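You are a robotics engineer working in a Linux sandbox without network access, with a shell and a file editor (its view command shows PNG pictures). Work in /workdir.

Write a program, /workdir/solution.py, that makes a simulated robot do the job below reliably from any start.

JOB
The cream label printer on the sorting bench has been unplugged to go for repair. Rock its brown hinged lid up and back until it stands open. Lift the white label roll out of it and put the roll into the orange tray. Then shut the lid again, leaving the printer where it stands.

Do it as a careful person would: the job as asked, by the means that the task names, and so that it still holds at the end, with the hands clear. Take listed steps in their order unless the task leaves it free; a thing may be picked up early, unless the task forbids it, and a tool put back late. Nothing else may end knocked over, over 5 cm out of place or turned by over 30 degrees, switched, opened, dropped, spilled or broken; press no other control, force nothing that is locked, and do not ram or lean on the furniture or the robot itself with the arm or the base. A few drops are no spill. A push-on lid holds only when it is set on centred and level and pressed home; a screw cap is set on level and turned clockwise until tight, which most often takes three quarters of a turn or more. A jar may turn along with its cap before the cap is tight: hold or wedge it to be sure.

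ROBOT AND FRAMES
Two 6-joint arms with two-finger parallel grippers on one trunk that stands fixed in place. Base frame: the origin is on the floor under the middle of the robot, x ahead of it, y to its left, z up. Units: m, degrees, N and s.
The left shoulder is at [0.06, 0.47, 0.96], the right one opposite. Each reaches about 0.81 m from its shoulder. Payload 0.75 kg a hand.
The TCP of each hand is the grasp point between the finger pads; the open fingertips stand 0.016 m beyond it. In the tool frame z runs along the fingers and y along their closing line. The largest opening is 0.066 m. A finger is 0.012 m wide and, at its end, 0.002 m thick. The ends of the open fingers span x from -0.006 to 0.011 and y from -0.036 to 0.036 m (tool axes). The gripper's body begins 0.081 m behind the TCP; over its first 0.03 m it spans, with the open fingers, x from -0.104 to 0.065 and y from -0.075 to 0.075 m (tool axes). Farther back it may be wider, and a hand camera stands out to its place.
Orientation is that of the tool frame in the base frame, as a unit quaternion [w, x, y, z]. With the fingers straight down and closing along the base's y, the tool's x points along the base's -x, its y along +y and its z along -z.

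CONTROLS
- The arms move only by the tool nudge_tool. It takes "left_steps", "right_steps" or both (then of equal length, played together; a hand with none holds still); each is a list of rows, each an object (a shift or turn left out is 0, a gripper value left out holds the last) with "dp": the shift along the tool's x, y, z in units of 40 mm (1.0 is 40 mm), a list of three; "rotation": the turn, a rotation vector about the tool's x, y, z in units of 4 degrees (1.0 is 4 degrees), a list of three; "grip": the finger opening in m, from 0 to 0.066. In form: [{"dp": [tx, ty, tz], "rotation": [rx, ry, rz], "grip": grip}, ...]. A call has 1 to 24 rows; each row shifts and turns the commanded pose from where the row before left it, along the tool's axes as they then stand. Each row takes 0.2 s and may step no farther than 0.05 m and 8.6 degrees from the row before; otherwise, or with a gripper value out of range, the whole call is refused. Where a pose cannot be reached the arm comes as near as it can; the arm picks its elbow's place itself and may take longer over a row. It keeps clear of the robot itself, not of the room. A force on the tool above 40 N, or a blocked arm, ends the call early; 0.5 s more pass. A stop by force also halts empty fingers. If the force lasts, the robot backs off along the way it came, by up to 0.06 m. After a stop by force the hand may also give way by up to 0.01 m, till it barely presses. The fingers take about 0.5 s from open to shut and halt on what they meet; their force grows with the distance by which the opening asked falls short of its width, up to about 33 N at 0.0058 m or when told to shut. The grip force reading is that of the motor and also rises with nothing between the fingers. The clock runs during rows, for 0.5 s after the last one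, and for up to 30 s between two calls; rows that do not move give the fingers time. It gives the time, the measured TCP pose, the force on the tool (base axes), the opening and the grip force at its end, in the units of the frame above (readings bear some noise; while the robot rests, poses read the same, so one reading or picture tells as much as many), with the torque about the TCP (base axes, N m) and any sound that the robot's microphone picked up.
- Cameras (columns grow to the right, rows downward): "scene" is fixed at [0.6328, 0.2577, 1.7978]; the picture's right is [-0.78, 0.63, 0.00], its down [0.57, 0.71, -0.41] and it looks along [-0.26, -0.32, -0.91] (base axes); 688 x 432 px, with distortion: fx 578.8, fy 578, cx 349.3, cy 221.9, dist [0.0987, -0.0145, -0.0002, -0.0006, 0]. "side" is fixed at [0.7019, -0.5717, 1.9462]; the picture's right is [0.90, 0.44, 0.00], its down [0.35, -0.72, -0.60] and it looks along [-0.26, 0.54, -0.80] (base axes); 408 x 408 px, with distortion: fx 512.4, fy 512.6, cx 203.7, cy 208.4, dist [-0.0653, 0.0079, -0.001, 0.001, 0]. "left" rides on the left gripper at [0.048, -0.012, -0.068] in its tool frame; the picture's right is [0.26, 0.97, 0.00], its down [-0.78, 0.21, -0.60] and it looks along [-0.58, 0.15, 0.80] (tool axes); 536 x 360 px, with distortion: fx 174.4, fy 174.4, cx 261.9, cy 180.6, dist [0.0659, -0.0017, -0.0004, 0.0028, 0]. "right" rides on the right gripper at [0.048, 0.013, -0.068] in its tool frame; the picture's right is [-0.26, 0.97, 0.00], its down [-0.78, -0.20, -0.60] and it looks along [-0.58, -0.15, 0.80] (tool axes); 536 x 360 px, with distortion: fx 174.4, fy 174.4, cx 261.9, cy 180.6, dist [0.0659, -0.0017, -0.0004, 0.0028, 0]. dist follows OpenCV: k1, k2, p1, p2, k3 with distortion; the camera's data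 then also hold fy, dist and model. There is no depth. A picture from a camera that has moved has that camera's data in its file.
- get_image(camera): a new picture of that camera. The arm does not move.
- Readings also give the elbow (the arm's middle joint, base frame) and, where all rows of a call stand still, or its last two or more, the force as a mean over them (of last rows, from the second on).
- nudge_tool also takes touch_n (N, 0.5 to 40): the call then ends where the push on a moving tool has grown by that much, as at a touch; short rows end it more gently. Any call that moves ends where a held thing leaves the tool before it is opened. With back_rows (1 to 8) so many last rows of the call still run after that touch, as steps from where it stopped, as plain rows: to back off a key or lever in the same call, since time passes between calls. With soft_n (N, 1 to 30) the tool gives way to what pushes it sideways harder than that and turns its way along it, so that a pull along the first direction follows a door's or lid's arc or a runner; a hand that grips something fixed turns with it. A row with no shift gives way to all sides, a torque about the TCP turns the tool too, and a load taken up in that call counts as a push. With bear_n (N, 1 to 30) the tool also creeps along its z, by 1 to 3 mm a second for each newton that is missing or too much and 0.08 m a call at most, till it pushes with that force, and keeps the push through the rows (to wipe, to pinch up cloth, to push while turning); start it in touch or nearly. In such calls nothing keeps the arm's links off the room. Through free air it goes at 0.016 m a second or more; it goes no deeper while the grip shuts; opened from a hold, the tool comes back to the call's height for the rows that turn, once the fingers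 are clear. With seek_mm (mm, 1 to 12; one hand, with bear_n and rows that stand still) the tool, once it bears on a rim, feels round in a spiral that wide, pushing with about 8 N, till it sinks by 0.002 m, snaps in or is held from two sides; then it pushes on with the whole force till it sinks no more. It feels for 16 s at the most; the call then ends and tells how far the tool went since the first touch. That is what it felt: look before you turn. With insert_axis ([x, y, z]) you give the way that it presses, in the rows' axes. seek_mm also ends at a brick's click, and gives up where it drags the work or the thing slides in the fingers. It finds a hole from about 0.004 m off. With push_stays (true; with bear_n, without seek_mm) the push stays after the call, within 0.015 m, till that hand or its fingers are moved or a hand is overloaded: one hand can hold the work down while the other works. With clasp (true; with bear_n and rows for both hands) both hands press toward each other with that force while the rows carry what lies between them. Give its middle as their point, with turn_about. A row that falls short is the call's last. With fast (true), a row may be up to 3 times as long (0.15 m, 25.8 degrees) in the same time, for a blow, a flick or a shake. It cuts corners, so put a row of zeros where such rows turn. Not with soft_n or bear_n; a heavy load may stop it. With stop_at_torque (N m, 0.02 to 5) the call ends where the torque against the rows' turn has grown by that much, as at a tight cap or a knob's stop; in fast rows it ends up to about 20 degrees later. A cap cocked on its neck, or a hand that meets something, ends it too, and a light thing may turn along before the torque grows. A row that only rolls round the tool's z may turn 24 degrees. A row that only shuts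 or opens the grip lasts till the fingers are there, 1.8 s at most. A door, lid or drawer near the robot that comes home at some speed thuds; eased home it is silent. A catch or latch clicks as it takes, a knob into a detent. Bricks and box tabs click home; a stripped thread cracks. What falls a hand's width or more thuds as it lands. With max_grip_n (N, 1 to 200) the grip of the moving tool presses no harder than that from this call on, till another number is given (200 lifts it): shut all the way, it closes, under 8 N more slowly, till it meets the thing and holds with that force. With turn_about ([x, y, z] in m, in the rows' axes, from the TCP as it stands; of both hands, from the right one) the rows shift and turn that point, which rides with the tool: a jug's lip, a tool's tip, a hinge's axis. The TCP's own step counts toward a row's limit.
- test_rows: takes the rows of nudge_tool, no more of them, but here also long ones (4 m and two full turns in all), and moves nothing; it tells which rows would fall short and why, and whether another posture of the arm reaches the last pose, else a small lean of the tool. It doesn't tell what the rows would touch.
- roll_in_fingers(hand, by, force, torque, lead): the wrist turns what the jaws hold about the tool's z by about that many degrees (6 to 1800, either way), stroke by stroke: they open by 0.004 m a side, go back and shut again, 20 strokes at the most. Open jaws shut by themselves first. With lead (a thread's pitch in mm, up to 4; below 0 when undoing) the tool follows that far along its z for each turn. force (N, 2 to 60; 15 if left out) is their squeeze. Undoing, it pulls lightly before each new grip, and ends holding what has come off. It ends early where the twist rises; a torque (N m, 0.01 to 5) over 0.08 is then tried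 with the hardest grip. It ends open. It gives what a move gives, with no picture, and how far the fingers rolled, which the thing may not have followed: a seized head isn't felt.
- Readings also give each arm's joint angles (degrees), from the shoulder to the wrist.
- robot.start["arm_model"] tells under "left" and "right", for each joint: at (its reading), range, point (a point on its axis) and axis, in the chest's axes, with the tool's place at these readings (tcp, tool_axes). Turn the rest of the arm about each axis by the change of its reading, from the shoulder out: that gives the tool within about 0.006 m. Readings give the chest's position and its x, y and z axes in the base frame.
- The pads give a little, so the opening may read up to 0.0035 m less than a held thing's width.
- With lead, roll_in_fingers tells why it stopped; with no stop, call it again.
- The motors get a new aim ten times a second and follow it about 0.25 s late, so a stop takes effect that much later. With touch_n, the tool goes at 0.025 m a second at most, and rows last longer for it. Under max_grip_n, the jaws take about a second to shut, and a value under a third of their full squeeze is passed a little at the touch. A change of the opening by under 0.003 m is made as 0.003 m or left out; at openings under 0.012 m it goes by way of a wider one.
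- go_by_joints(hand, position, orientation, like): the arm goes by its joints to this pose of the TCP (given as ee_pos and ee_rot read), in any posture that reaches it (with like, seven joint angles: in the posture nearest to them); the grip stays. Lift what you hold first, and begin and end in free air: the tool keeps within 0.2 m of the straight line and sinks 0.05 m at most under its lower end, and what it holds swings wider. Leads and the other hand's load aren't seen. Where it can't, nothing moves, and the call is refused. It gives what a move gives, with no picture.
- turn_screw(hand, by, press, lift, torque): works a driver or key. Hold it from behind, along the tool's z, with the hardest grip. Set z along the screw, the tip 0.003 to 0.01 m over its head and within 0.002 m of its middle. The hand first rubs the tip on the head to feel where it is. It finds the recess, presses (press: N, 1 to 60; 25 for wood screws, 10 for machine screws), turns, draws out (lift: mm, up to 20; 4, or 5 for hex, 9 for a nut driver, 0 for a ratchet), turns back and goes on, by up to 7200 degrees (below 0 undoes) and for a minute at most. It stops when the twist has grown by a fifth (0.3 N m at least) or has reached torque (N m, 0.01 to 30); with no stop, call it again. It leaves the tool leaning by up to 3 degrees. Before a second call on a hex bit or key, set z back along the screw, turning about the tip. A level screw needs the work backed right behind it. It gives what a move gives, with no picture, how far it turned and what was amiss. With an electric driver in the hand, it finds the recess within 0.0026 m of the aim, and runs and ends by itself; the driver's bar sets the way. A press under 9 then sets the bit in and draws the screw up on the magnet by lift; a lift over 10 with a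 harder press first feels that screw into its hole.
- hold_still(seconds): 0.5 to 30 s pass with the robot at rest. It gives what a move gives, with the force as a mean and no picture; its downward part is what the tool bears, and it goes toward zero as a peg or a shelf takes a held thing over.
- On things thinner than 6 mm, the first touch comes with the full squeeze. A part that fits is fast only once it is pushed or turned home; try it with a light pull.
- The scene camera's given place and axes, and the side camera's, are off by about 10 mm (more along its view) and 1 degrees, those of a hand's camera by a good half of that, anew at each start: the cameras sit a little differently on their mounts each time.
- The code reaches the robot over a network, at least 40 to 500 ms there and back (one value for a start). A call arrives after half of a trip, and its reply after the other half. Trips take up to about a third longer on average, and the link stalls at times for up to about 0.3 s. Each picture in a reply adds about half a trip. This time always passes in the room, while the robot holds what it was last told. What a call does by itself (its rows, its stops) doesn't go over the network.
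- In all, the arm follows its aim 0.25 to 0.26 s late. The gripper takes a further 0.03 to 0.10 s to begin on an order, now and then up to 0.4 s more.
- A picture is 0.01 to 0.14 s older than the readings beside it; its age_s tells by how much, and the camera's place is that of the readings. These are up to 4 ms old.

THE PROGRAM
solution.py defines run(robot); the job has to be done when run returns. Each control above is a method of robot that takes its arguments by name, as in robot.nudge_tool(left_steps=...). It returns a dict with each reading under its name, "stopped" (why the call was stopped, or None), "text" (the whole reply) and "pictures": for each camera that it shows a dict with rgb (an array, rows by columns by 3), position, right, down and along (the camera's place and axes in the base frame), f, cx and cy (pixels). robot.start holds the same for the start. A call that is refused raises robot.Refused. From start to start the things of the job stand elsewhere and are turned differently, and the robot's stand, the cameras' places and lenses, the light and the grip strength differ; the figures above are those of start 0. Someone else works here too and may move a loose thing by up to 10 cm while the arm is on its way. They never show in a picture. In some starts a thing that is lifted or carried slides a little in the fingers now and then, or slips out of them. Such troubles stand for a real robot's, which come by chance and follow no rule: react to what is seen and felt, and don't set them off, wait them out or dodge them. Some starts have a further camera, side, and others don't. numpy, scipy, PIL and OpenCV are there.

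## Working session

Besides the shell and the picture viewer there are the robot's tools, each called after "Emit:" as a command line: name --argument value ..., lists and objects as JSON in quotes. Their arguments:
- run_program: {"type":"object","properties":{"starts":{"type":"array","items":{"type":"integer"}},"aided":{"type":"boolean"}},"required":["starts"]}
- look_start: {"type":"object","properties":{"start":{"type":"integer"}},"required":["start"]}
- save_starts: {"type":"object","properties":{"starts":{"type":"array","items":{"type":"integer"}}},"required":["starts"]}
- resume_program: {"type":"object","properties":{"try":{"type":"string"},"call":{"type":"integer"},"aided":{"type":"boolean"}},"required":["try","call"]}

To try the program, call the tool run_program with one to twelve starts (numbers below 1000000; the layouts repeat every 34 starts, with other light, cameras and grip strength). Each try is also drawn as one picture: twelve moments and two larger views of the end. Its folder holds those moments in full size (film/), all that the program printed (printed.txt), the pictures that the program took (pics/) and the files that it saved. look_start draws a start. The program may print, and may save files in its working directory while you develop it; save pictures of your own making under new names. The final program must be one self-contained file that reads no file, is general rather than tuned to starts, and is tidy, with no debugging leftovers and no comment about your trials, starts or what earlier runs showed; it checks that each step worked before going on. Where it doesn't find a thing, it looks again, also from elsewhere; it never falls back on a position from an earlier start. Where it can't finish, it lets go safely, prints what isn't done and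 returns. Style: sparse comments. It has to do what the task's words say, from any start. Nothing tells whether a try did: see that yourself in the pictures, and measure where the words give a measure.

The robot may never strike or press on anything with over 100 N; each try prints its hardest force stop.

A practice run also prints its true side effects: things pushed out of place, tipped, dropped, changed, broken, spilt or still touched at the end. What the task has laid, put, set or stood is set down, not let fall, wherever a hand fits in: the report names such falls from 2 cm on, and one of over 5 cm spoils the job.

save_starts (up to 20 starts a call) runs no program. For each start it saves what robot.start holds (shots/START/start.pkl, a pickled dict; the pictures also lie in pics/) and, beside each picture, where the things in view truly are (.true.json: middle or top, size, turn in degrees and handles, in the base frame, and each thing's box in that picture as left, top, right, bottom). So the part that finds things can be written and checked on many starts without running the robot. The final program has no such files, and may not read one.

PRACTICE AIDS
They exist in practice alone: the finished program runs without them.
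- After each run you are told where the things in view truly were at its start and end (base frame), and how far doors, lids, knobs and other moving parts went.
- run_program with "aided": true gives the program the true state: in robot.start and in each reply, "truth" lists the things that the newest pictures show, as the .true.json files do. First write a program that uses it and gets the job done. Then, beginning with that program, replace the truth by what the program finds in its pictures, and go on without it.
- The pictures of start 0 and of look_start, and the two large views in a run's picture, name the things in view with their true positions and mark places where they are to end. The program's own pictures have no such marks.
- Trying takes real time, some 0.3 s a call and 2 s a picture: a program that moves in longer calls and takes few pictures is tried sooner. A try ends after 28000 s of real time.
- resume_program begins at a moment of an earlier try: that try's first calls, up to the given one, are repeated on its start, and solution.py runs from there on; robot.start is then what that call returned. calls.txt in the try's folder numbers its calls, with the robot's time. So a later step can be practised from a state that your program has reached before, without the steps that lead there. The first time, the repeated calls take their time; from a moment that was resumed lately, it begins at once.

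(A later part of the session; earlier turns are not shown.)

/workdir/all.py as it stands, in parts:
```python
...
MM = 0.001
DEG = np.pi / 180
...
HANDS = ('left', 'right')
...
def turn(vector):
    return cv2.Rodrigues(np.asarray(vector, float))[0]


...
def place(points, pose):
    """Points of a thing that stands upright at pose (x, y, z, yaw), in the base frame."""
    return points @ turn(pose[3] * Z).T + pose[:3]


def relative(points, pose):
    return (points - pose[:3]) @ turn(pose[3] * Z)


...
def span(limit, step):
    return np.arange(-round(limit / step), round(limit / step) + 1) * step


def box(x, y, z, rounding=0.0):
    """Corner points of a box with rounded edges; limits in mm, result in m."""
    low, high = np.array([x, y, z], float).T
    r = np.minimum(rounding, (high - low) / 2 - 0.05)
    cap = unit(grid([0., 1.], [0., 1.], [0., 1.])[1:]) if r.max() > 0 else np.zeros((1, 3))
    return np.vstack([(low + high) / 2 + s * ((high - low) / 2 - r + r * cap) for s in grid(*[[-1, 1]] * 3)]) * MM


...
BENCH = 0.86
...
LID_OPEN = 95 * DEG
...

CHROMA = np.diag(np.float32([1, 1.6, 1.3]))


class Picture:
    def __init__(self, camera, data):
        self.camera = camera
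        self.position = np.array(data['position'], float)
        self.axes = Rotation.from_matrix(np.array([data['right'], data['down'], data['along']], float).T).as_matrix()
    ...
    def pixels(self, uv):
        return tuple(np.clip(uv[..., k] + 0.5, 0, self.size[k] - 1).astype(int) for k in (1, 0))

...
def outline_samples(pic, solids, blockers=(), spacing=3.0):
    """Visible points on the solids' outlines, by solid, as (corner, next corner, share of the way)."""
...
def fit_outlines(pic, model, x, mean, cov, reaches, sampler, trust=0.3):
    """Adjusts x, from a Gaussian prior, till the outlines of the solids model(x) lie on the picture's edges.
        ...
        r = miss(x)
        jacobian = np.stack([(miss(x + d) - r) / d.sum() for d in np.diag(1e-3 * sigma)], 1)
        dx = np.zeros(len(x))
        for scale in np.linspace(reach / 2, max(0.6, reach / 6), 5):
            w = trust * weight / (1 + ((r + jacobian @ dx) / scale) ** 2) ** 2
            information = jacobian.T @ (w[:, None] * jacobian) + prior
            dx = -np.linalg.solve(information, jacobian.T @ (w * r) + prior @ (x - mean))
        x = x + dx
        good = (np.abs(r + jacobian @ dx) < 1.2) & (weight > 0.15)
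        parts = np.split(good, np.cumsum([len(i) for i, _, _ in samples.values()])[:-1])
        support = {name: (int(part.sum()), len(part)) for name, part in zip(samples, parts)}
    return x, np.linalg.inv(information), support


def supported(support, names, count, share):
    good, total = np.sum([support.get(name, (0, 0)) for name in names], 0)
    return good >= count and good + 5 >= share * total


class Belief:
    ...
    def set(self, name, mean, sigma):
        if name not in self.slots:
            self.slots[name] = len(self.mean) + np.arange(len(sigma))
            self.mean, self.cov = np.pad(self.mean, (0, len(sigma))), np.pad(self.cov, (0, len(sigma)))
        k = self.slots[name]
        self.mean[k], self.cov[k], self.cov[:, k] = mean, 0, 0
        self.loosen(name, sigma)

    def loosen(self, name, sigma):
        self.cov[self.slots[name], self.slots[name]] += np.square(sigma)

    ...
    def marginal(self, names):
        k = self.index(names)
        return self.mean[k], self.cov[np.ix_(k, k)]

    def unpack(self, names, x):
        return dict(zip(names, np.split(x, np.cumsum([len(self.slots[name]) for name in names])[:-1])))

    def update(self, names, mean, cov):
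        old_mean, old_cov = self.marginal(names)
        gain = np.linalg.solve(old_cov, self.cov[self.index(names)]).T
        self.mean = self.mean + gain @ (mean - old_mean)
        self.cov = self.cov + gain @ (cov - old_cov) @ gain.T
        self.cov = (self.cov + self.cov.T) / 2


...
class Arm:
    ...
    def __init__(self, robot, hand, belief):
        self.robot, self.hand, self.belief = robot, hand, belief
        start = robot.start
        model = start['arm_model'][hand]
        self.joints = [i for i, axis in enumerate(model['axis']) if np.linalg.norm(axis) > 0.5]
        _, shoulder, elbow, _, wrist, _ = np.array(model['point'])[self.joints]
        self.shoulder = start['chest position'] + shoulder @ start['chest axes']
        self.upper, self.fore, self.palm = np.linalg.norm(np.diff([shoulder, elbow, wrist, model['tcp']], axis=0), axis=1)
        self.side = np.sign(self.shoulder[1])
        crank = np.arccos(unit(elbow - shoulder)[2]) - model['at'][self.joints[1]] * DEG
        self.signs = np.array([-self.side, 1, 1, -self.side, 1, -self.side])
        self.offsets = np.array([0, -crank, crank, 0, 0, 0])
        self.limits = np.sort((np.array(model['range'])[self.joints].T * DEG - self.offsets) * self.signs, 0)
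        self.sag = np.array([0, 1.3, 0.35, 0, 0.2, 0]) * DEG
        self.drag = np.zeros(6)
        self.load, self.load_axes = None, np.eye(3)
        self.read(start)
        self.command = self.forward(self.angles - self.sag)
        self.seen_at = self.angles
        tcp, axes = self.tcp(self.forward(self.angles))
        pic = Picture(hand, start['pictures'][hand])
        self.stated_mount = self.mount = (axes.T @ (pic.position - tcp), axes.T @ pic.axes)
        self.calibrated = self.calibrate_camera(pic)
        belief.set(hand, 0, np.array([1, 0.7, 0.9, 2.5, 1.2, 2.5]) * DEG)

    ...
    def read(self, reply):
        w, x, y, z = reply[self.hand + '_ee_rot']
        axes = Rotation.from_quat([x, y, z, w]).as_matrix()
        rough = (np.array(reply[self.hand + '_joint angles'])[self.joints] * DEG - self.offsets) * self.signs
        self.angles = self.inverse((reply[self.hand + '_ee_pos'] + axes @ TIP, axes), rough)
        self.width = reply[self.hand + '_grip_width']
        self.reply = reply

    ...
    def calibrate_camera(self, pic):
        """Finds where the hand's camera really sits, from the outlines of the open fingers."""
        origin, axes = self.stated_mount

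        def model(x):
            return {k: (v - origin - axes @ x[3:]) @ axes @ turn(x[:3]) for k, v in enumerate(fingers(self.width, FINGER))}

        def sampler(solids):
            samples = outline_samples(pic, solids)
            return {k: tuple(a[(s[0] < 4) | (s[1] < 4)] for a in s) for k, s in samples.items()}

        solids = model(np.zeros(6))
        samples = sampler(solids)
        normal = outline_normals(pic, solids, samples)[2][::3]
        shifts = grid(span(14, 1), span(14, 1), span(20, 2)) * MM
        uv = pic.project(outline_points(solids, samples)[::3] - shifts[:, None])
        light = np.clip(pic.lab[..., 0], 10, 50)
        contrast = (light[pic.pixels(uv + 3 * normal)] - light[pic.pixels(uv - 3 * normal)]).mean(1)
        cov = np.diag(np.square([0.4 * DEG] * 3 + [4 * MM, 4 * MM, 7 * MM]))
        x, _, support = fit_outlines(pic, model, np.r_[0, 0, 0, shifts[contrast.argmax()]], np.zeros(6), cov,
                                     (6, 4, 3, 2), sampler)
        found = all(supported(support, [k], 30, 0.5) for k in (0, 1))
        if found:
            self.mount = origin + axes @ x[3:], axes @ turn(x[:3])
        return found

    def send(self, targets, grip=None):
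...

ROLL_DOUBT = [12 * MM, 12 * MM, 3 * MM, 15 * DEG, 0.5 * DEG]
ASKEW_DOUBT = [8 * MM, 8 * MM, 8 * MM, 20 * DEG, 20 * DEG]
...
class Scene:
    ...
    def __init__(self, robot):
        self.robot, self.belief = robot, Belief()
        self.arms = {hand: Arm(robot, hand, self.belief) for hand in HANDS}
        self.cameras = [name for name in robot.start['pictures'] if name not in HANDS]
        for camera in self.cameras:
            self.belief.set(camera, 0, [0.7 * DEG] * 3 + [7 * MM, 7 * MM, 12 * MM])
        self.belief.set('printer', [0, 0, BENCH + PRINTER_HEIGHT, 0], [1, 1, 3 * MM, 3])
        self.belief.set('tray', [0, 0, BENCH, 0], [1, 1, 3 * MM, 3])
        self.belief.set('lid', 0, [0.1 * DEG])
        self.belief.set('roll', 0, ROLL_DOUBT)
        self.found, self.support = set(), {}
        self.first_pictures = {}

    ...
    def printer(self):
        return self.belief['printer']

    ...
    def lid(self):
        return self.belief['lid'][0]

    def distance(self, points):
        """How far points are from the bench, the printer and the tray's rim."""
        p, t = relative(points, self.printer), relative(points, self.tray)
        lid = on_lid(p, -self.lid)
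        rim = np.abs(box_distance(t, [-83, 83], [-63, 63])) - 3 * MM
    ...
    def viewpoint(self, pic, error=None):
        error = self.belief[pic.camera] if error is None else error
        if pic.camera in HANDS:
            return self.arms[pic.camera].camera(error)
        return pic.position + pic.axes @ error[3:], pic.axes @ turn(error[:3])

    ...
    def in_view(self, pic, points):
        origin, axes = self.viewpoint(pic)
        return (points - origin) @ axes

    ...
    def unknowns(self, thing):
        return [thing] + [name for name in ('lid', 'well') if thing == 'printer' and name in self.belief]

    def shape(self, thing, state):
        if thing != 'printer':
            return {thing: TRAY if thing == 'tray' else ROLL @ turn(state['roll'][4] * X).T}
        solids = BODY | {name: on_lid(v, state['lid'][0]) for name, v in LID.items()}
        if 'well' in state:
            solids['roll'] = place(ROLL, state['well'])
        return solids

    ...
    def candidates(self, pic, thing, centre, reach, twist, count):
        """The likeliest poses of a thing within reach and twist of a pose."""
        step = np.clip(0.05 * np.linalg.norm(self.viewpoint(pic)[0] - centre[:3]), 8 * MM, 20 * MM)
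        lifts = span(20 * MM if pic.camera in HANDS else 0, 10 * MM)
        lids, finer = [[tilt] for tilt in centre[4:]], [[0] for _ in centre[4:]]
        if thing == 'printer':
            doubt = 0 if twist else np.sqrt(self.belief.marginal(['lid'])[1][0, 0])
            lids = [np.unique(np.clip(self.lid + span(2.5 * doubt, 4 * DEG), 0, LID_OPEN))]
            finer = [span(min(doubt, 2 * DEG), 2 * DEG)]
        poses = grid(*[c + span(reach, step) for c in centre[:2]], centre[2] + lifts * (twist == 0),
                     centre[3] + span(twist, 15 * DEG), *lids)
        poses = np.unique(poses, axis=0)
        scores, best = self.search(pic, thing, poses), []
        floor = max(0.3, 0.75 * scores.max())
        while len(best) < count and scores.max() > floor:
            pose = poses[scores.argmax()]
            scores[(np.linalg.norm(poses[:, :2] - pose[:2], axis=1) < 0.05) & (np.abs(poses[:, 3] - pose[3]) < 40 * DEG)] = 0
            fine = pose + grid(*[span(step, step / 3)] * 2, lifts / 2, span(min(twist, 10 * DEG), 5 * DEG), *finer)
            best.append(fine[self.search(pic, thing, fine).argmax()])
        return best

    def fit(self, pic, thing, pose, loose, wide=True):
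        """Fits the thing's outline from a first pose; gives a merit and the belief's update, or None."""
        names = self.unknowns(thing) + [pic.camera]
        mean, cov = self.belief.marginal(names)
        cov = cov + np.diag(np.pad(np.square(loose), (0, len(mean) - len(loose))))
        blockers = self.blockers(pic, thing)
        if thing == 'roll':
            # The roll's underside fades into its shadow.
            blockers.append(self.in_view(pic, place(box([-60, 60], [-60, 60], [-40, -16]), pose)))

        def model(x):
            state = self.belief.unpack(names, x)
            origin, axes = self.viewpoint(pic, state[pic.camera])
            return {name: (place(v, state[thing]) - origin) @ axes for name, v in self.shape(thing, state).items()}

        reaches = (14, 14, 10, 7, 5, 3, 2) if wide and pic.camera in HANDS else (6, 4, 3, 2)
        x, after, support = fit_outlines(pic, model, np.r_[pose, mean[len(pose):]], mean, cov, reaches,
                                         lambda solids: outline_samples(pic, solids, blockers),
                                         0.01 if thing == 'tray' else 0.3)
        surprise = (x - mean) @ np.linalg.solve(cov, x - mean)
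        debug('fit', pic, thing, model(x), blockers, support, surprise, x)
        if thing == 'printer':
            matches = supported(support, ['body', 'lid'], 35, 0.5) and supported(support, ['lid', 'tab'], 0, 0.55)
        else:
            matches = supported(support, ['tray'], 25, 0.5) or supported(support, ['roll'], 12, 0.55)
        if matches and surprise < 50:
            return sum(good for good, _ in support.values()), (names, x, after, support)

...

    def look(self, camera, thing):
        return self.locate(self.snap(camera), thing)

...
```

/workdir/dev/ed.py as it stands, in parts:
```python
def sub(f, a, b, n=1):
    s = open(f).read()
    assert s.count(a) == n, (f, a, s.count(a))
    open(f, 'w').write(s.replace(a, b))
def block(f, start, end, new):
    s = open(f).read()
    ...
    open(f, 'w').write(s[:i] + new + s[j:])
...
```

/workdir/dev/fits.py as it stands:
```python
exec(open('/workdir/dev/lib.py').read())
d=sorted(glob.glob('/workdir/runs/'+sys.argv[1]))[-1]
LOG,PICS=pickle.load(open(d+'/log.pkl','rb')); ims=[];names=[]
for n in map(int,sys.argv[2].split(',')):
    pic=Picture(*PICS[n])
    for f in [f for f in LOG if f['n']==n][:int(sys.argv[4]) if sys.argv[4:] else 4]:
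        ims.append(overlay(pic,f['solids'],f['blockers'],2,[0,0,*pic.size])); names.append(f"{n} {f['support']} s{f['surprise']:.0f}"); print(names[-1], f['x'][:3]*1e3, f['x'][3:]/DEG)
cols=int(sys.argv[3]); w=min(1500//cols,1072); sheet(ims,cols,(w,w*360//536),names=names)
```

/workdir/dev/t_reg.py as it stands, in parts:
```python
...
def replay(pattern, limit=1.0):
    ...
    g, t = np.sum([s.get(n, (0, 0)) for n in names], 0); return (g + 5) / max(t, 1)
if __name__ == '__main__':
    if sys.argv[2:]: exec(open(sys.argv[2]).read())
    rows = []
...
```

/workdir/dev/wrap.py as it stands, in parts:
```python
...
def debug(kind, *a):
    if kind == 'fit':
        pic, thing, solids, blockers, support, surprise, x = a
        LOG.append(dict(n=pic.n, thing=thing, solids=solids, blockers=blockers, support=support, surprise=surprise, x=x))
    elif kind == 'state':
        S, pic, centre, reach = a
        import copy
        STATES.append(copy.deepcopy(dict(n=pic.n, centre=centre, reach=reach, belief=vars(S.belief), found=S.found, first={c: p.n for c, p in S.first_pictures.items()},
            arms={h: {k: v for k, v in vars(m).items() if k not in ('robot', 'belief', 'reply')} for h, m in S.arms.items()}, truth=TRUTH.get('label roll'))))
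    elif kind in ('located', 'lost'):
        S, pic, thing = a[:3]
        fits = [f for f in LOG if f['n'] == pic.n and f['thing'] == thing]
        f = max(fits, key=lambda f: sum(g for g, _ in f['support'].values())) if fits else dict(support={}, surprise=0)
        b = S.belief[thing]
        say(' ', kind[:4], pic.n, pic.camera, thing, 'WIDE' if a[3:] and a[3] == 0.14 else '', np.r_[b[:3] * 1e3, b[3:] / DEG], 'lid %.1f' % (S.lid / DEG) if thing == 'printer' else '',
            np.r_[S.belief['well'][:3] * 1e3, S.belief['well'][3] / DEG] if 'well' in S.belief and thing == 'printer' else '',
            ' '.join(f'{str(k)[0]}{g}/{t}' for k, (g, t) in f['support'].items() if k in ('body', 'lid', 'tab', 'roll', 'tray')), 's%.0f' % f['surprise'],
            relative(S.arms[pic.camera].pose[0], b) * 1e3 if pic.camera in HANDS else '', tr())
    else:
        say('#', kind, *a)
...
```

View /workdir/pics/a.jpg

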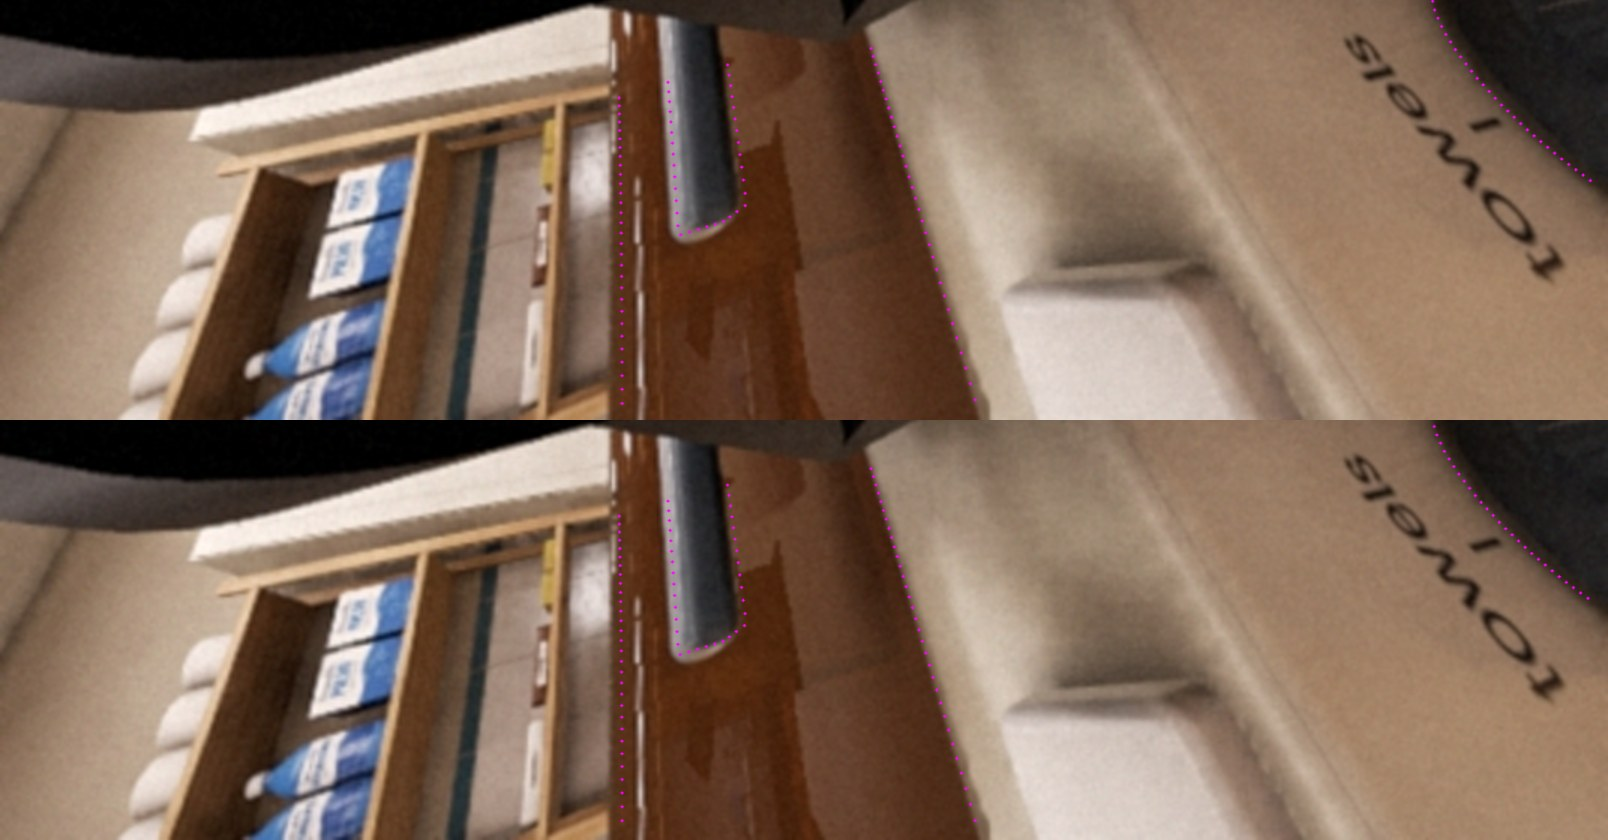

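```bash
cd /workdir && cp -r src src_v3 && cat dev/ed.py && cat > /tmp/e1.py <<'EOF'
exec(open('/workdir/dev/ed.py').read())
sub(B, "good = (np.abs(r + jacobian @ dx) < 1.2) & (weight > 0.15)", "good = (np.abs(r + jacobian @ dx) < 0.6 * reach) & (weight > 0.15)")
sub(B, "CHROMA = np.diag(np.float32([1, 1.6, 1.3]))\n", """CHROMA = np.diag(np.float32([1, 1.6, 1.3]))

# How many pixels far a fit seeks its edges, round by round.
WIDE_FIT = (14, 14, 10, 7, 5, 3, 2)
TIGHT_FIT = (6, 4, 3, 2)
CLOSE_UP_FIT = (14, 10, 7, 6, 6)
""")
sub(C, """x, _, support = fit_outlines(pic, model, np.r_[0, 0, 0, shifts[contrast.argmax()]], np.zeros(6), cov,
                                     (6, 4, 3, 2), sampler)
        found = all(supported(support, [k], 30, 0.5) for k in (0, 1))
        if found:
            self.mount = origin + axes @ x[3:], axes @ turn(x[:3])
        return found
""", """first = np.r_[0, 0, 0, shifts[contrast.argmax()]]
        x, _, support = fit_outlines(pic, model, first, np.zeros(6), cov, TIGHT_FIT, sampler)
        if all(supported(support, [k], 30, 0.5) for k in (0, 1)):
            self.mount = origin + axes @ x[3:], axes @ turn(x[:3])
""")
sub(C, "self.calibrated = self.calibrate_camera(pic)", "self.calibrate_camera(pic)")
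block(D, "    def fit(self, pic, thing, pose, loose, wide=True):", "    def look(self, camera, thing):", '''    def fit(self, pic, thing, pose, loose, reaches=None):
        """Fits the thing's outline from a first pose; gives a merit and the belief's update, or None."""
        names = self.unknowns(thing) + [pic.camera]
        mean, cov = self.belief.marginal(names)
        cov = cov + np.diag(np.pad(np.square(loose), (0, len(mean) - len(loose))))
        blockers = self.blockers(pic, thing)
        if thing == 'roll':
            # The roll's underside fades into its shadow.
            blockers.append(self.in_view(pic, place(box([-60, 60], [-60, 60], [-40, -16]), pose)))

        def model(x):
            state = self.belief.unpack(names, x)
            origin, axes = self.viewpoint(pic, state[pic.camera])
            return {name: (place(v, state[thing]) - origin) @ axes for name, v in self.shape(thing, state).items()}

        x, after, support = fit_outlines(pic, model, np.r_[pose, mean[len(pose):]], mean, cov,
                                         reaches or (WIDE_FIT if pic.camera in HANDS else TIGHT_FIT),
                                         lambda solids: outline_samples(pic, solids, blockers),
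                                         0.01 if thing == 'tray' else 0.3)
        surprise = (x - mean) @ np.linalg.solve(cov, x - mean)
        debug('fit', pic, thing, model(x), blockers, support, surprise, x)
        if thing == 'printer':
            matches = (supported(support, ['body', 'lid'], 35, 0.5) and supported(support, ['lid', 'tab'], 0, 0.55)
                       and (cov[0, 0] < 0.03 ** 2 or supported(support, ['body'], 20, 0.55)))
        else:
            matches = supported(support, ['tray'], 25, 0.5) or supported(support, ['roll'], 12, 0.55)
        if matches and surprise < 50:
            return sum(good for good, _ in support.values()), (names, x, after, support)

    def adopt(self, pic, thing, poses, loose, reaches=None):
        """Takes the best fit from the first poses into the belief; tells whether there was one."""
        fits = [self.fit(pic, thing, pose, loose, reaches) for pose in poses]
        fits = list(filter(None, fits + [thing == 'roll' and self.fit(pic, thing, poses[-1], loose, TIGHT_FIT)]))
        if fits:
            names, x, cov, self.support = max(fits, key=lambda fit: fit[0])[1]
            self.belief.loosen(thing, loose)
            self.belief.update(names, x, cov)
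            self.found.add(thing)
            debug('located', self, pic, thing, 0.14 if loose[0] > 0.01 else 0, reaches)
        return bool(fits)

    def locate_near(self, pic, thing):
        pose = self.belief[thing]
        return self.adopt(pic, thing, self.candidates(pic, thing, pose, 0.03, 0, 1) + [pose], DRIFT[thing])

    def locate_lid(self, pic):
        """Tries the lid at all of its angles."""
        mean, cov = self.belief.marginal(['lid'])
        self.belief.set('lid', mean, [40 * DEG])
        found = self.locate_near(pic, 'printer')
        if not found:
            self.belief.set('lid', mean, np.sqrt(cov[0]))
        return found

    def locate(self, pic, thing):
        """Updates the thing's pose from a picture, seeking farther if it isn't where expected."""
        pose = self.belief[thing]
        if thing not in self.found:
            twist = np.pi / 2 if thing == 'tray' else np.pi
            return self.adopt(pic, thing, self.candidates(pic, thing, np.r_[0.55, 0, pose[2], 0], 0.5, twist, 4), [0] * 4)
        if thing == 'roll' and pose[2] > self.printer[2] - 10 * MM:
            self.locate_near(pic, 'printer')
        found = self.locate_near(pic, thing)
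        if found or thing == 'roll':
            return found or debug('lost', self, pic, thing)
        if np.linalg.norm(self.viewpoint(pic)[0] - pose[:3]) > 0.22:
            poses = self.candidates(pic, thing, pose, 0.14, 45 * DEG, 3)
            found = self.adopt(pic, thing, poses, [0.06, 0.06, 0, 20 * DEG])
        elif thing == 'printer':
            # From so near, a millimetre of error in the shapes makes several pixels.
            found = self.adopt(pic, thing, [pose], DRIFT[thing], CLOSE_UP_FIT)
        return found or thing == 'printer' and self.locate_lid(pic) or debug('lost', self, pic, thing)

    def lose(self, thing):
        self.found.discard(thing)
        self.belief.loosen(thing, ANYWHERE)

''')
sub(D, "ROLL_DOUBT = [", """ANYWHERE = [1, 1, 3 * MM, 3]
DRIFT = {'printer': [0.5 * MM, 0.5 * MM, 0.1 * MM, 0.2 * DEG], 'tray': [0.5 * MM, 0.5 * MM, 0.1 * MM, 0.2 * DEG],
         'roll': [2 * MM, 2 * MM, 0.5 * MM, DEG, 0.3 * DEG]}
ROLL_DOUBT = [""")
sub(D, "[1, 1, 3 * MM, 3])\n        self.belief.set('tray', [0, 0, BENCH, 0], [1, 1, 3 * MM, 3])", "ANYWHERE)\n        self.belief.set('tray', [0, 0, BENCH, 0], ANYWHERE)")
sub('/workdir/dev/wrap.py', "'WIDE' if a[3:] and a[3] == 0.14 else ''", "'WIDE' if a[3:] and a[3] == 0.14 else 'CLOSEUP' if a[4:] and a[4] else ''")
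EOF
python /tmp/e1.py && cat > dev/t_loc.py <<'EOF'
exec(open('/workdir/dev/t_reg.py').read().split("if __name__ == '__main__':\n    if sys.argv[2:]")[0])
want = [tuple(w.split(':')) for w in sys.argv[2].split(',')] if sys.argv[2:] else None
for name, n, S, pic in replay(sys.argv[1]):
    if want and not any(name.endswith(a) and n == int(b) for a, b in want): continue
    FITS.clear(); before = S.printer.copy(); lid = S.lid; tip0 = relative(S.arms[pic.camera].pose[0], S.printer) * 1e3
    d = np.linalg.norm(S.viewpoint(pic)[0] - S.printer[:3])
    ok = S.locate(pic, 'printer')
    print(name, n, ok, 'd %.0f' % (d * 1e3), len(FITS), FITS[-1][4], (S.printer - before) * 1e3, 'lid %.1f -> %.1f' % (lid / DEG, S.lid / DEG), tip0, relative(S.arms[pic.camera].pose[0], S.printer) * 1e3)
EOF
grep -n "lost\|WIDE" runs/020_start230/say.txt | cut -c1-170; python dev/t_loc.py '021_start245'
```

```text
def sub(f, a, b, n=1):
    s = open(f).read()
    assert s.count(a) == n, (f, a, s.count(a))
    open(f, 'w').write(s.replace(a, b))
def block(f, start, end, new):
    s = open(f).read()
    assert s.count(start) == 1, (start, s.count(start))
    i = s.index(start); j = s.index(end, i + len(start)) if end else len(s)
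    open(f, 'w').write(s[:i] + new + s[j:])
A, B, C, D, E = ('/workdir/src/' + n + '.py' for n in ('a_geometry', 'b_vision', 'c_arm', 'd_scene', 'e_job'))
157:  lost 42 left printer  [547.4  22.  949.7  -0.7] lid 73.1  b81/95 l72/157 t15/45 s3 [84.4 46.5 94.2]  T:64.1 [546.  20. 951.] tray [508. 275.] roll [508. 272. 893.]
159:  lost 43 left printer  [547.4  22.  949.7  -0.7] lid 48.1  b62/112 l23/153 t6/18 s4 [42.2 46.6 95.5]  T:43.7 [546.  20. 951.] tray [508. 275.] roll [508. 272. 893.]
021_start245 4 True d 273 2 {'body': (92, 96), 'button': (27, 27), 'display': (43, 43), 'plate': (5, 5), 'slot': (22, 44), 'dial': (28, 30), 'lid': (94, 95), 'tab': (36, 36)} [-4.  -0.  -0.5 -3. ] lid -0.0 -> -0.0 [-145.1  -37.6  115.8] [-144.8  -37.1  112.6]
021_start245 5 True d 227 2 {'body': (18, 34), 'display': (9, 9), 'plate': (74, 95), 'slot': (25, 46), 'dial': (40, 46), 'lid': (82, 83), 'tab': (45, 45)} [-1.   0.6 -0.1 -3.5] lid -0.0 -> -0.0 [-134.2   -6.2   55.6] [-135.4   -4.9   55.9]
021_start245 6 True d 180 2 {'body': (16, 16), 'plate': (47, 47), 'slot': (20, 40), 'dial': (52, 70), 'lid': (72, 72), 'tab': (50, 50)} [-0.1  0.1 -0.  -0.6] lid -0.0 -> -0.1 [-94.4  -5.1  25.9] [-94.7  -4.9  25.7]
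021_start245 7 True d 146 2 {'slot': (19, 32), 'dial': (50, 89), 'lid': (68, 68), 'tab': (43, 45)} [-0.   0.1 -0.  -0.5] lid -0.1 -> -0.1 [-61.2  -2.5  17. ] [-61.   -2.5  16.4]
021_start245 8 True d 121 3 {'slot': (26, 26), 'dial': (48, 50), 'lid': (61, 61), 'tab': (25, 34)} [ 0.2  0.5  0.  -2.2] lid -0.1 -> -0.1 [-35.7   0.9   9.9] [-36.3   2.1  10.3]
```

```bash
cd /workdir && python dev/t_loc.py '020_start230' 230:40,230:41,230:42,230:43,230:44,230:45 | cut -c1-330; sed -n 150,170p runs/020_start230/say.txt | cut -c1-200; python dev/fits.py 020_start230 41,42,43,44 2 0
```

```text
020_start230 40 True d 190 2 {'lid': (105, 116), 'tab': (2, 16)} [ 0.9 -0.3 -0.1 -3.4] lid 95.0 -> 95.0 [148.4  81.8  84.5] [146.8  84.7  86.9]
020_start230 41 True d 156 2 {'lid': (161, 178), 'tab': (20, 20)} [-0.9  0.5  0.1  4. ] lid 95.0 -> 95.0 [148.   46.3  77.7] [149.8  44.1  75.8]
020_start230 42 True d 162 3 {'body': (28, 40), 'lid': (117, 177), 'tab': (25, 51)} [-0.1 -0.1 -0.1  1.9] lid 73.1 -> 71.4 [84.4 46.5 94.2] [84.9 47.  93.4]
020_start230 43 None d 162 5 {'body': (38, 88), 'lid': (41, 150), 'tab': (9, 47)} [0. 0. 0. 0.] lid 48.1 -> 48.1 [42.2 46.6 95.5] [42.2 46.6 95.5]
020_start230 44 True d 161 2 {'body': (30, 73), 'button': (2, 4), 'lid': (141, 164), 'tab': (39, 44)} [ 0.1  0.2  0.  -2. ] lid 23.1 -> 21.2 [ 4.5 45.5 76.3] [ 4.6 45.3 76.8]
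020_start230 45 True d 160 2 {'body': (73, 111), 'button': (15, 27), 'display': (20, 20), 'lid': (112, 119), 'tab': (27, 40)} [ 0.1  0.1 -0.  -1.4] lid 3.0 -> 2.1 [-16.1  46.4  50.5] [-17.8  46.7  51.1]
84 go_by l 0 t132.2 [ 699.5  174.3 1039.5] F [-27.8   6.7   0.7] w0.0 g25  
  loca 39 left printer  [547.3  21.9 949.7  -0.7] lid 95.0  l74/88 s1 [150.3 126.7  74.6]  T:95.0 [546.  20. 951.] tray [508. 275.] roll [508. 272. 893.]
86 nudge l 5 t134.8 [ 697.1  129.6 1048.2] F [-27.7   9.9   0.3] w0.0 g26  
  loca 40 left printer  [548.3  21.6 949.7  -0.9] lid 95.0  l105/116 t2/16 s2 [146.8  84.7  86.9]  T:95.0 [546.  20. 951.] tray [508. 275.] roll [508. 272. 893.]
88 nudge l 5 t137.4 [ 697.3   90.6 1036.9] F [-23.7  10.4   1.9] w0.0 g26  
  loca 41 left printer  [547.4  22.  949.7  -0.7] lid 95.0  l161/178 t20/20 s4 [149.8  44.1  75.8]  T:95.0 [546.  20. 951.] tray [508. 275.] roll [508. 272. 893.]
90 nudge l 16 t142.0 [ 634.1   90.8 1061.8] F [-0.5  0.3 -7.7] w0.0 g26  
  lost 42 left printer  [547.4  22.  949.7  -0.7] lid 73.1  b81/95 l72/157 t15/45 s3 [84.4 46.5 94.2]  T:64.1 [546.  20. 951.] tray [508. 275.] roll [508. 272. 893.]
92 nudge l 12 t149.2 [ 590.    87.7 1064.8] F [25.1 -9.6  1.3] w0.0 g26  
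  lost 43 left printer  [547.4  22.  949.7  -0.7] lid 48.1  b62/112 l23/153 t6/18 s4 [42.2 46.6 95.5]  T:43.7 [546.  20. 951.] tray [508. 275.] roll [508. 272. 893.]
94 nudge l 12 t156.0 [ 550.    83.5 1046.1] F [20.8 -9.4  1.3] w0.0 g26  
  loca 44 left printer  [547.5  22.2 949.8  -0.8] lid 21.2  b30/73 l141/164 t39/44 s0 [ 4.6 45.3 76.8]  T:21.1 [546.  20. 951.] tray [508. 275.] roll [508. 272. 893.]
96 nudge l 12 t160.4 [ 528.    81.4 1019.2] F [ 20.1 -10.5   2. ] w0.0 g25  
  loca 45 left printer  [547.5  22.3 949.8  -0.9] lid 2.1  b73/111 l112/119 t27/40 s1 [-17.8  46.7  51.1]  T:2.5 [546.  20. 951.] tray [508. 275.] roll [508. 272. 893.]
98 nudge l 3 t162.8 [ 531.3   82.1 1017.9] F [ 6.6 -3.8 11. ] w0.0 g26  
  loca 46 left printer  [547.6  22.2 949.7  -0.9] lid 1.7  b80/113 l117/125 t28/40 s0 [-14.2  46.5  50.2]  T:2.0 [546.  20. 951.] tray [508. 275.] roll [508. 272. 893.]
100 nudge l 5 t165.6 [ 533.3   81.8 1017. ] F [-4.2  0.5 11.6] w0.0 g26  
  loca 47 left printer  [547.6  22.3 949.7  -1. ] lid -0.1  b84/113 l111/123 t29/41 s1 [-12.3  46.6  47.4]  T:-0.0 [546.  20. 951.] tray [508. 275.] roll [508. 272. 893.]
102 nudge l 10 t169.3 [ 528.7  142.  1071.7] F [17.4 -9.4  3.1] w0.0 g26  
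  loca 48 left printer  [547.5  22.3 949.6  -1. ] lid -0.4  b65/72 l107/111 t24/33 s1 [-16.6 108.2 104.1]  T:-0.0 [546.  20. 951.] tray [508. 275.] roll [508. 272. 893.]
104 go_by l 0 t172.6 [ 294.6  459.  1190.3] F [10.  -0.8  8.6] w0.0 g26  Traceback (most recent call last):
  File "/workdir/dev/fits.py", line 8, in <module>
    cols=int(sys.argv[3]); w=min(1500//cols,1072); sheet(ims,cols,(w,w*360//536),names=names)
                                                   ~~~~~^^^^^^^^^^^^^^^^^^^^^^^^^^^^^^^^^^^^^
  File "<string>", line 29, in sheet
    return _nx.concatenate(arrs, 0, dtype=dtype, casting=casting)
           ~~~~~~~~~~~~~~~^^^^^^^^^^^^^^^^^^^^^^^^^^^^^^^^^^^^^^^
ValueError: need at least one array to concatenate
```

View /workdir/pics/a.jpg

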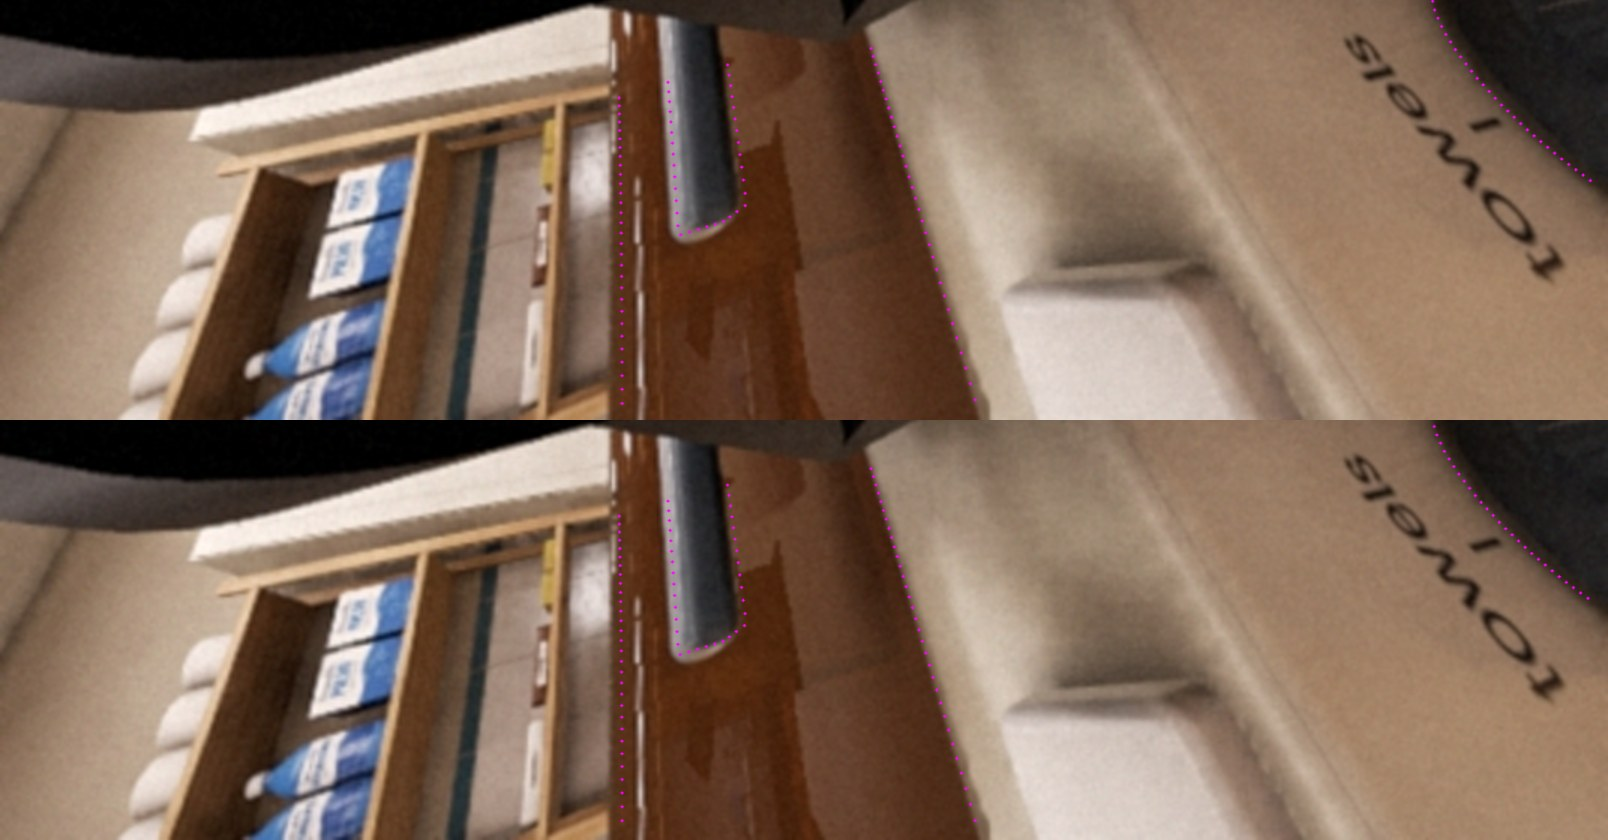

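```bash
cd /workdir && cat dev/fits.py; python dev/fits.py 020_start230 41,42,43,44 2 1
```

```text
exec(open('/workdir/dev/lib.py').read())
d=sorted(glob.glob('/workdir/runs/'+sys.argv[1]))[-1]
LOG,PICS=pickle.load(open(d+'/log.pkl','rb')); ims=[];names=[]
for n in map(int,sys.argv[2].split(',')):
    pic=Picture(*PICS[n])
    for f in [f for f in LOG if f['n']==n][:int(sys.argv[4]) if sys.argv[4:] else 4]:
        ims.append(overlay(pic,f['solids'],f['blockers'],2,[0,0,*pic.size])); names.append(f"{n} {f['support']} s{f['surprise']:.0f}"); print(names[-1], f['x'][:3]*1e3, f['x'][3:]/DEG)
cols=int(sys.argv[3]); w=min(1500//cols,1072); sheet(ims,cols,(w,w*360//536),names=names)
41 {'lid': (102, 176), 'tab': (20, 20)} s1 [547.9  21.8 949.6] [-0.9 95.  -0.8  0.4 -0.1  3.6 -0.7 -1.6]
42 {'body': (80, 96), 'lid': (69, 159), 'tab': (13, 46)} s5 [547.3  22.  949.9] [-0.7 83.  -0.5  0.3 -0.4  3.5 -0.3 -1.6]
43 {'body': (24, 88), 'lid': (44, 142), 'tab': (18, 44)} s2 [547.3  22.  949.7] [-0.6 51.9 -0.8  0.1 -0.5  4.2 -0.1 -0.9]
44 {'body': (30, 73), 'button': (2, 4), 'lid': (141, 164), 'tab': (39, 44)} s0 [547.5  22.2 949.8] [-0.8 21.2 -1.1  0.5 -0.5  4.  -1.1 -1.6]
```

View /workdir/pics/a.jpg

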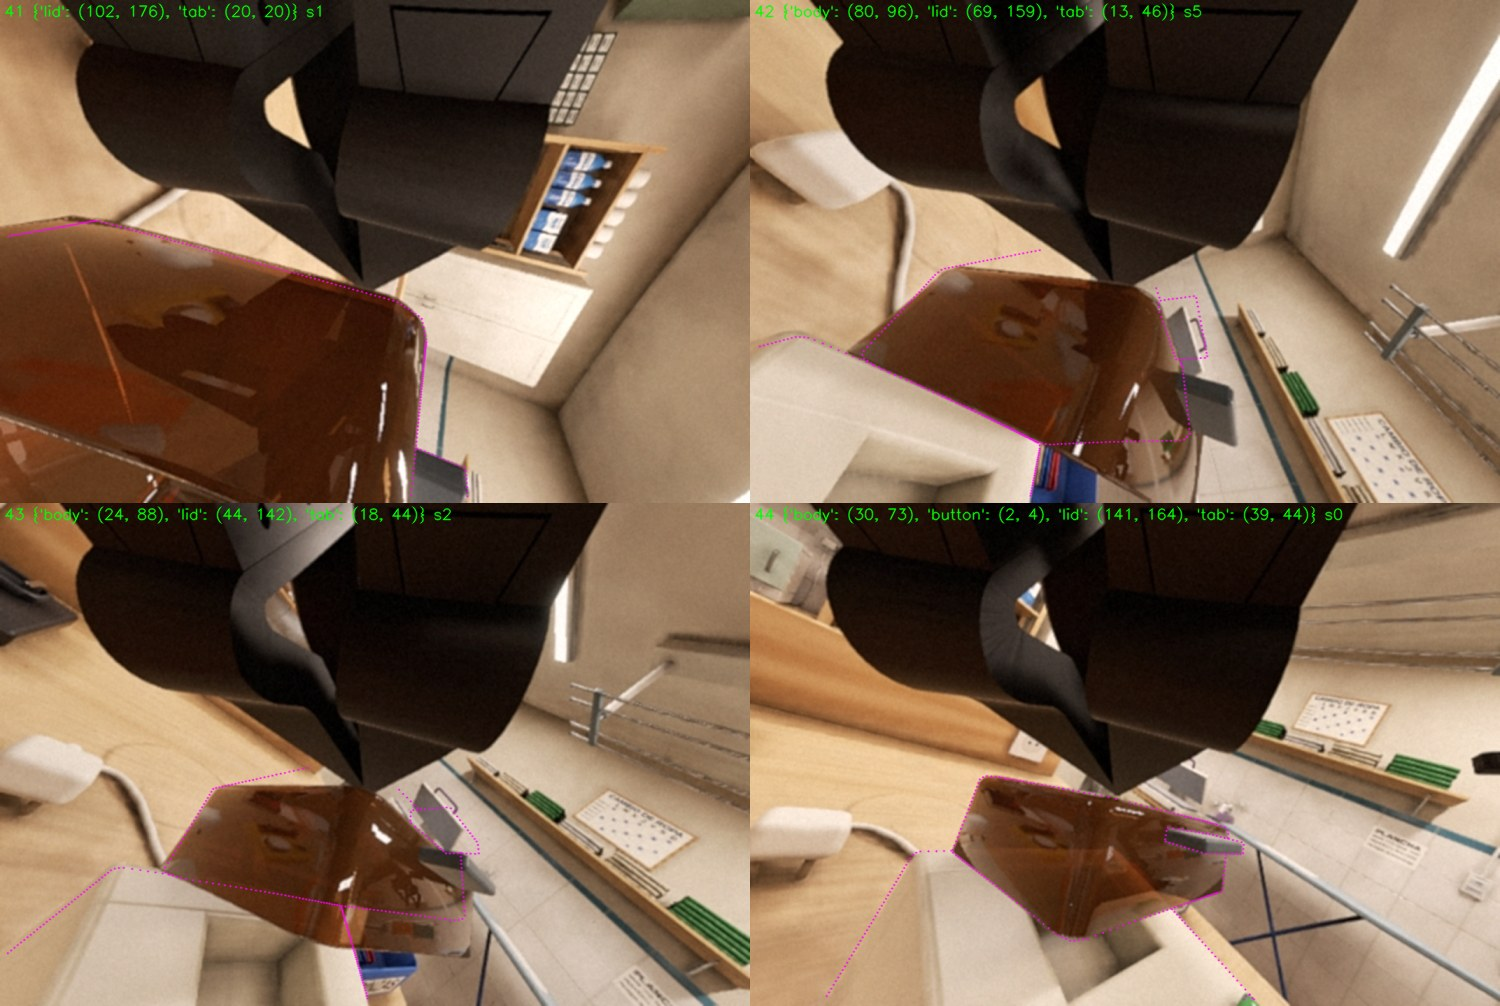

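```bash
cd /workdir && cat > /tmp/e2.py <<'EOF'
exec(open('/workdir/dev/ed.py').read())
sub(D, """            found = self.adopt(pic, thing, [pose], DRIFT[thing], CLOSE_UP_FIT)
""", """            poses = [np.r_[pose, self.lid + k * self.lid_doubt] for k in span(2.4, 0.8)]
            found = self.adopt(pic, thing, poses, DRIFT[thing], CLOSE_UP_FIT)
""")
sub(D, """        return self.belief['lid'][0]
""", """        return self.belief['lid'][0]

    @property
    def lid_doubt(self):
        return np.sqrt(self.belief.marginal(['lid'])[1][0, 0])
""")
sub(D, "doubt = 0 if twist else np.sqrt(self.belief.marginal(['lid'])[1][0, 0])", "doubt = 0 if twist else self.lid_doubt")
sub(D, """        mean, cov = self.belief.marginal(['lid'])
        self.belief.set('lid', mean, [40 * DEG])
        found = self.locate_near(pic, 'printer')
        if not found:
            self.belief.set('lid', mean, np.sqrt(cov[0]))
        return found
""", """        angle, doubt = self.lid, self.lid_doubt
        self.belief.set('lid', angle, [40 * DEG])
        poses = self.candidates(pic, 'printer', self.printer, 0.03, 0, 1)
        poses += [np.r_[self.printer, a] for a in np.linspace(0, LID_OPEN, 12)]
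        found = self.adopt(pic, 'printer', poses, DRIFT['printer'])
        if not found:
            self.belief.set('lid', angle, [doubt])
        return found
""")
EOF
python /tmp/e2.py; time python dev/t_loc.py '020_start230,021_start245' 230:42,230:43,245:8 | cut -c1-330
```

```text
020_start230 42 True d 162 9 {'body': (92, 95), 'lid': (106, 159), 'tab': (26, 46)} [-0.1  0.1  0.  -0. ] lid 73.1 -> 63.3 [84.4 46.5 94.2] [82.7 46.2 94.8]
020_start230 43 True d 162 9 {'body': (28, 141), 'lid': (53, 135), 'tab': (22, 27)} [ 0.1  0.2  0.2 -2.9] lid 48.1 -> 43.6 [42.2 46.6 95.5] [41.2 47.3 96.2]
021_start245 8 True d 121 9 {'slot': (26, 26), 'dial': (49, 51), 'lid': (61, 61), 'tab': (26, 34)} [ 0.1  0.4  0.  -2. ] lid -0.1 -> -0.1 [-35.7   0.9   9.9] [-36.3   2.   10.3]
real	0m6.830s
user	0m6.946s
sys	0m0.209s
```

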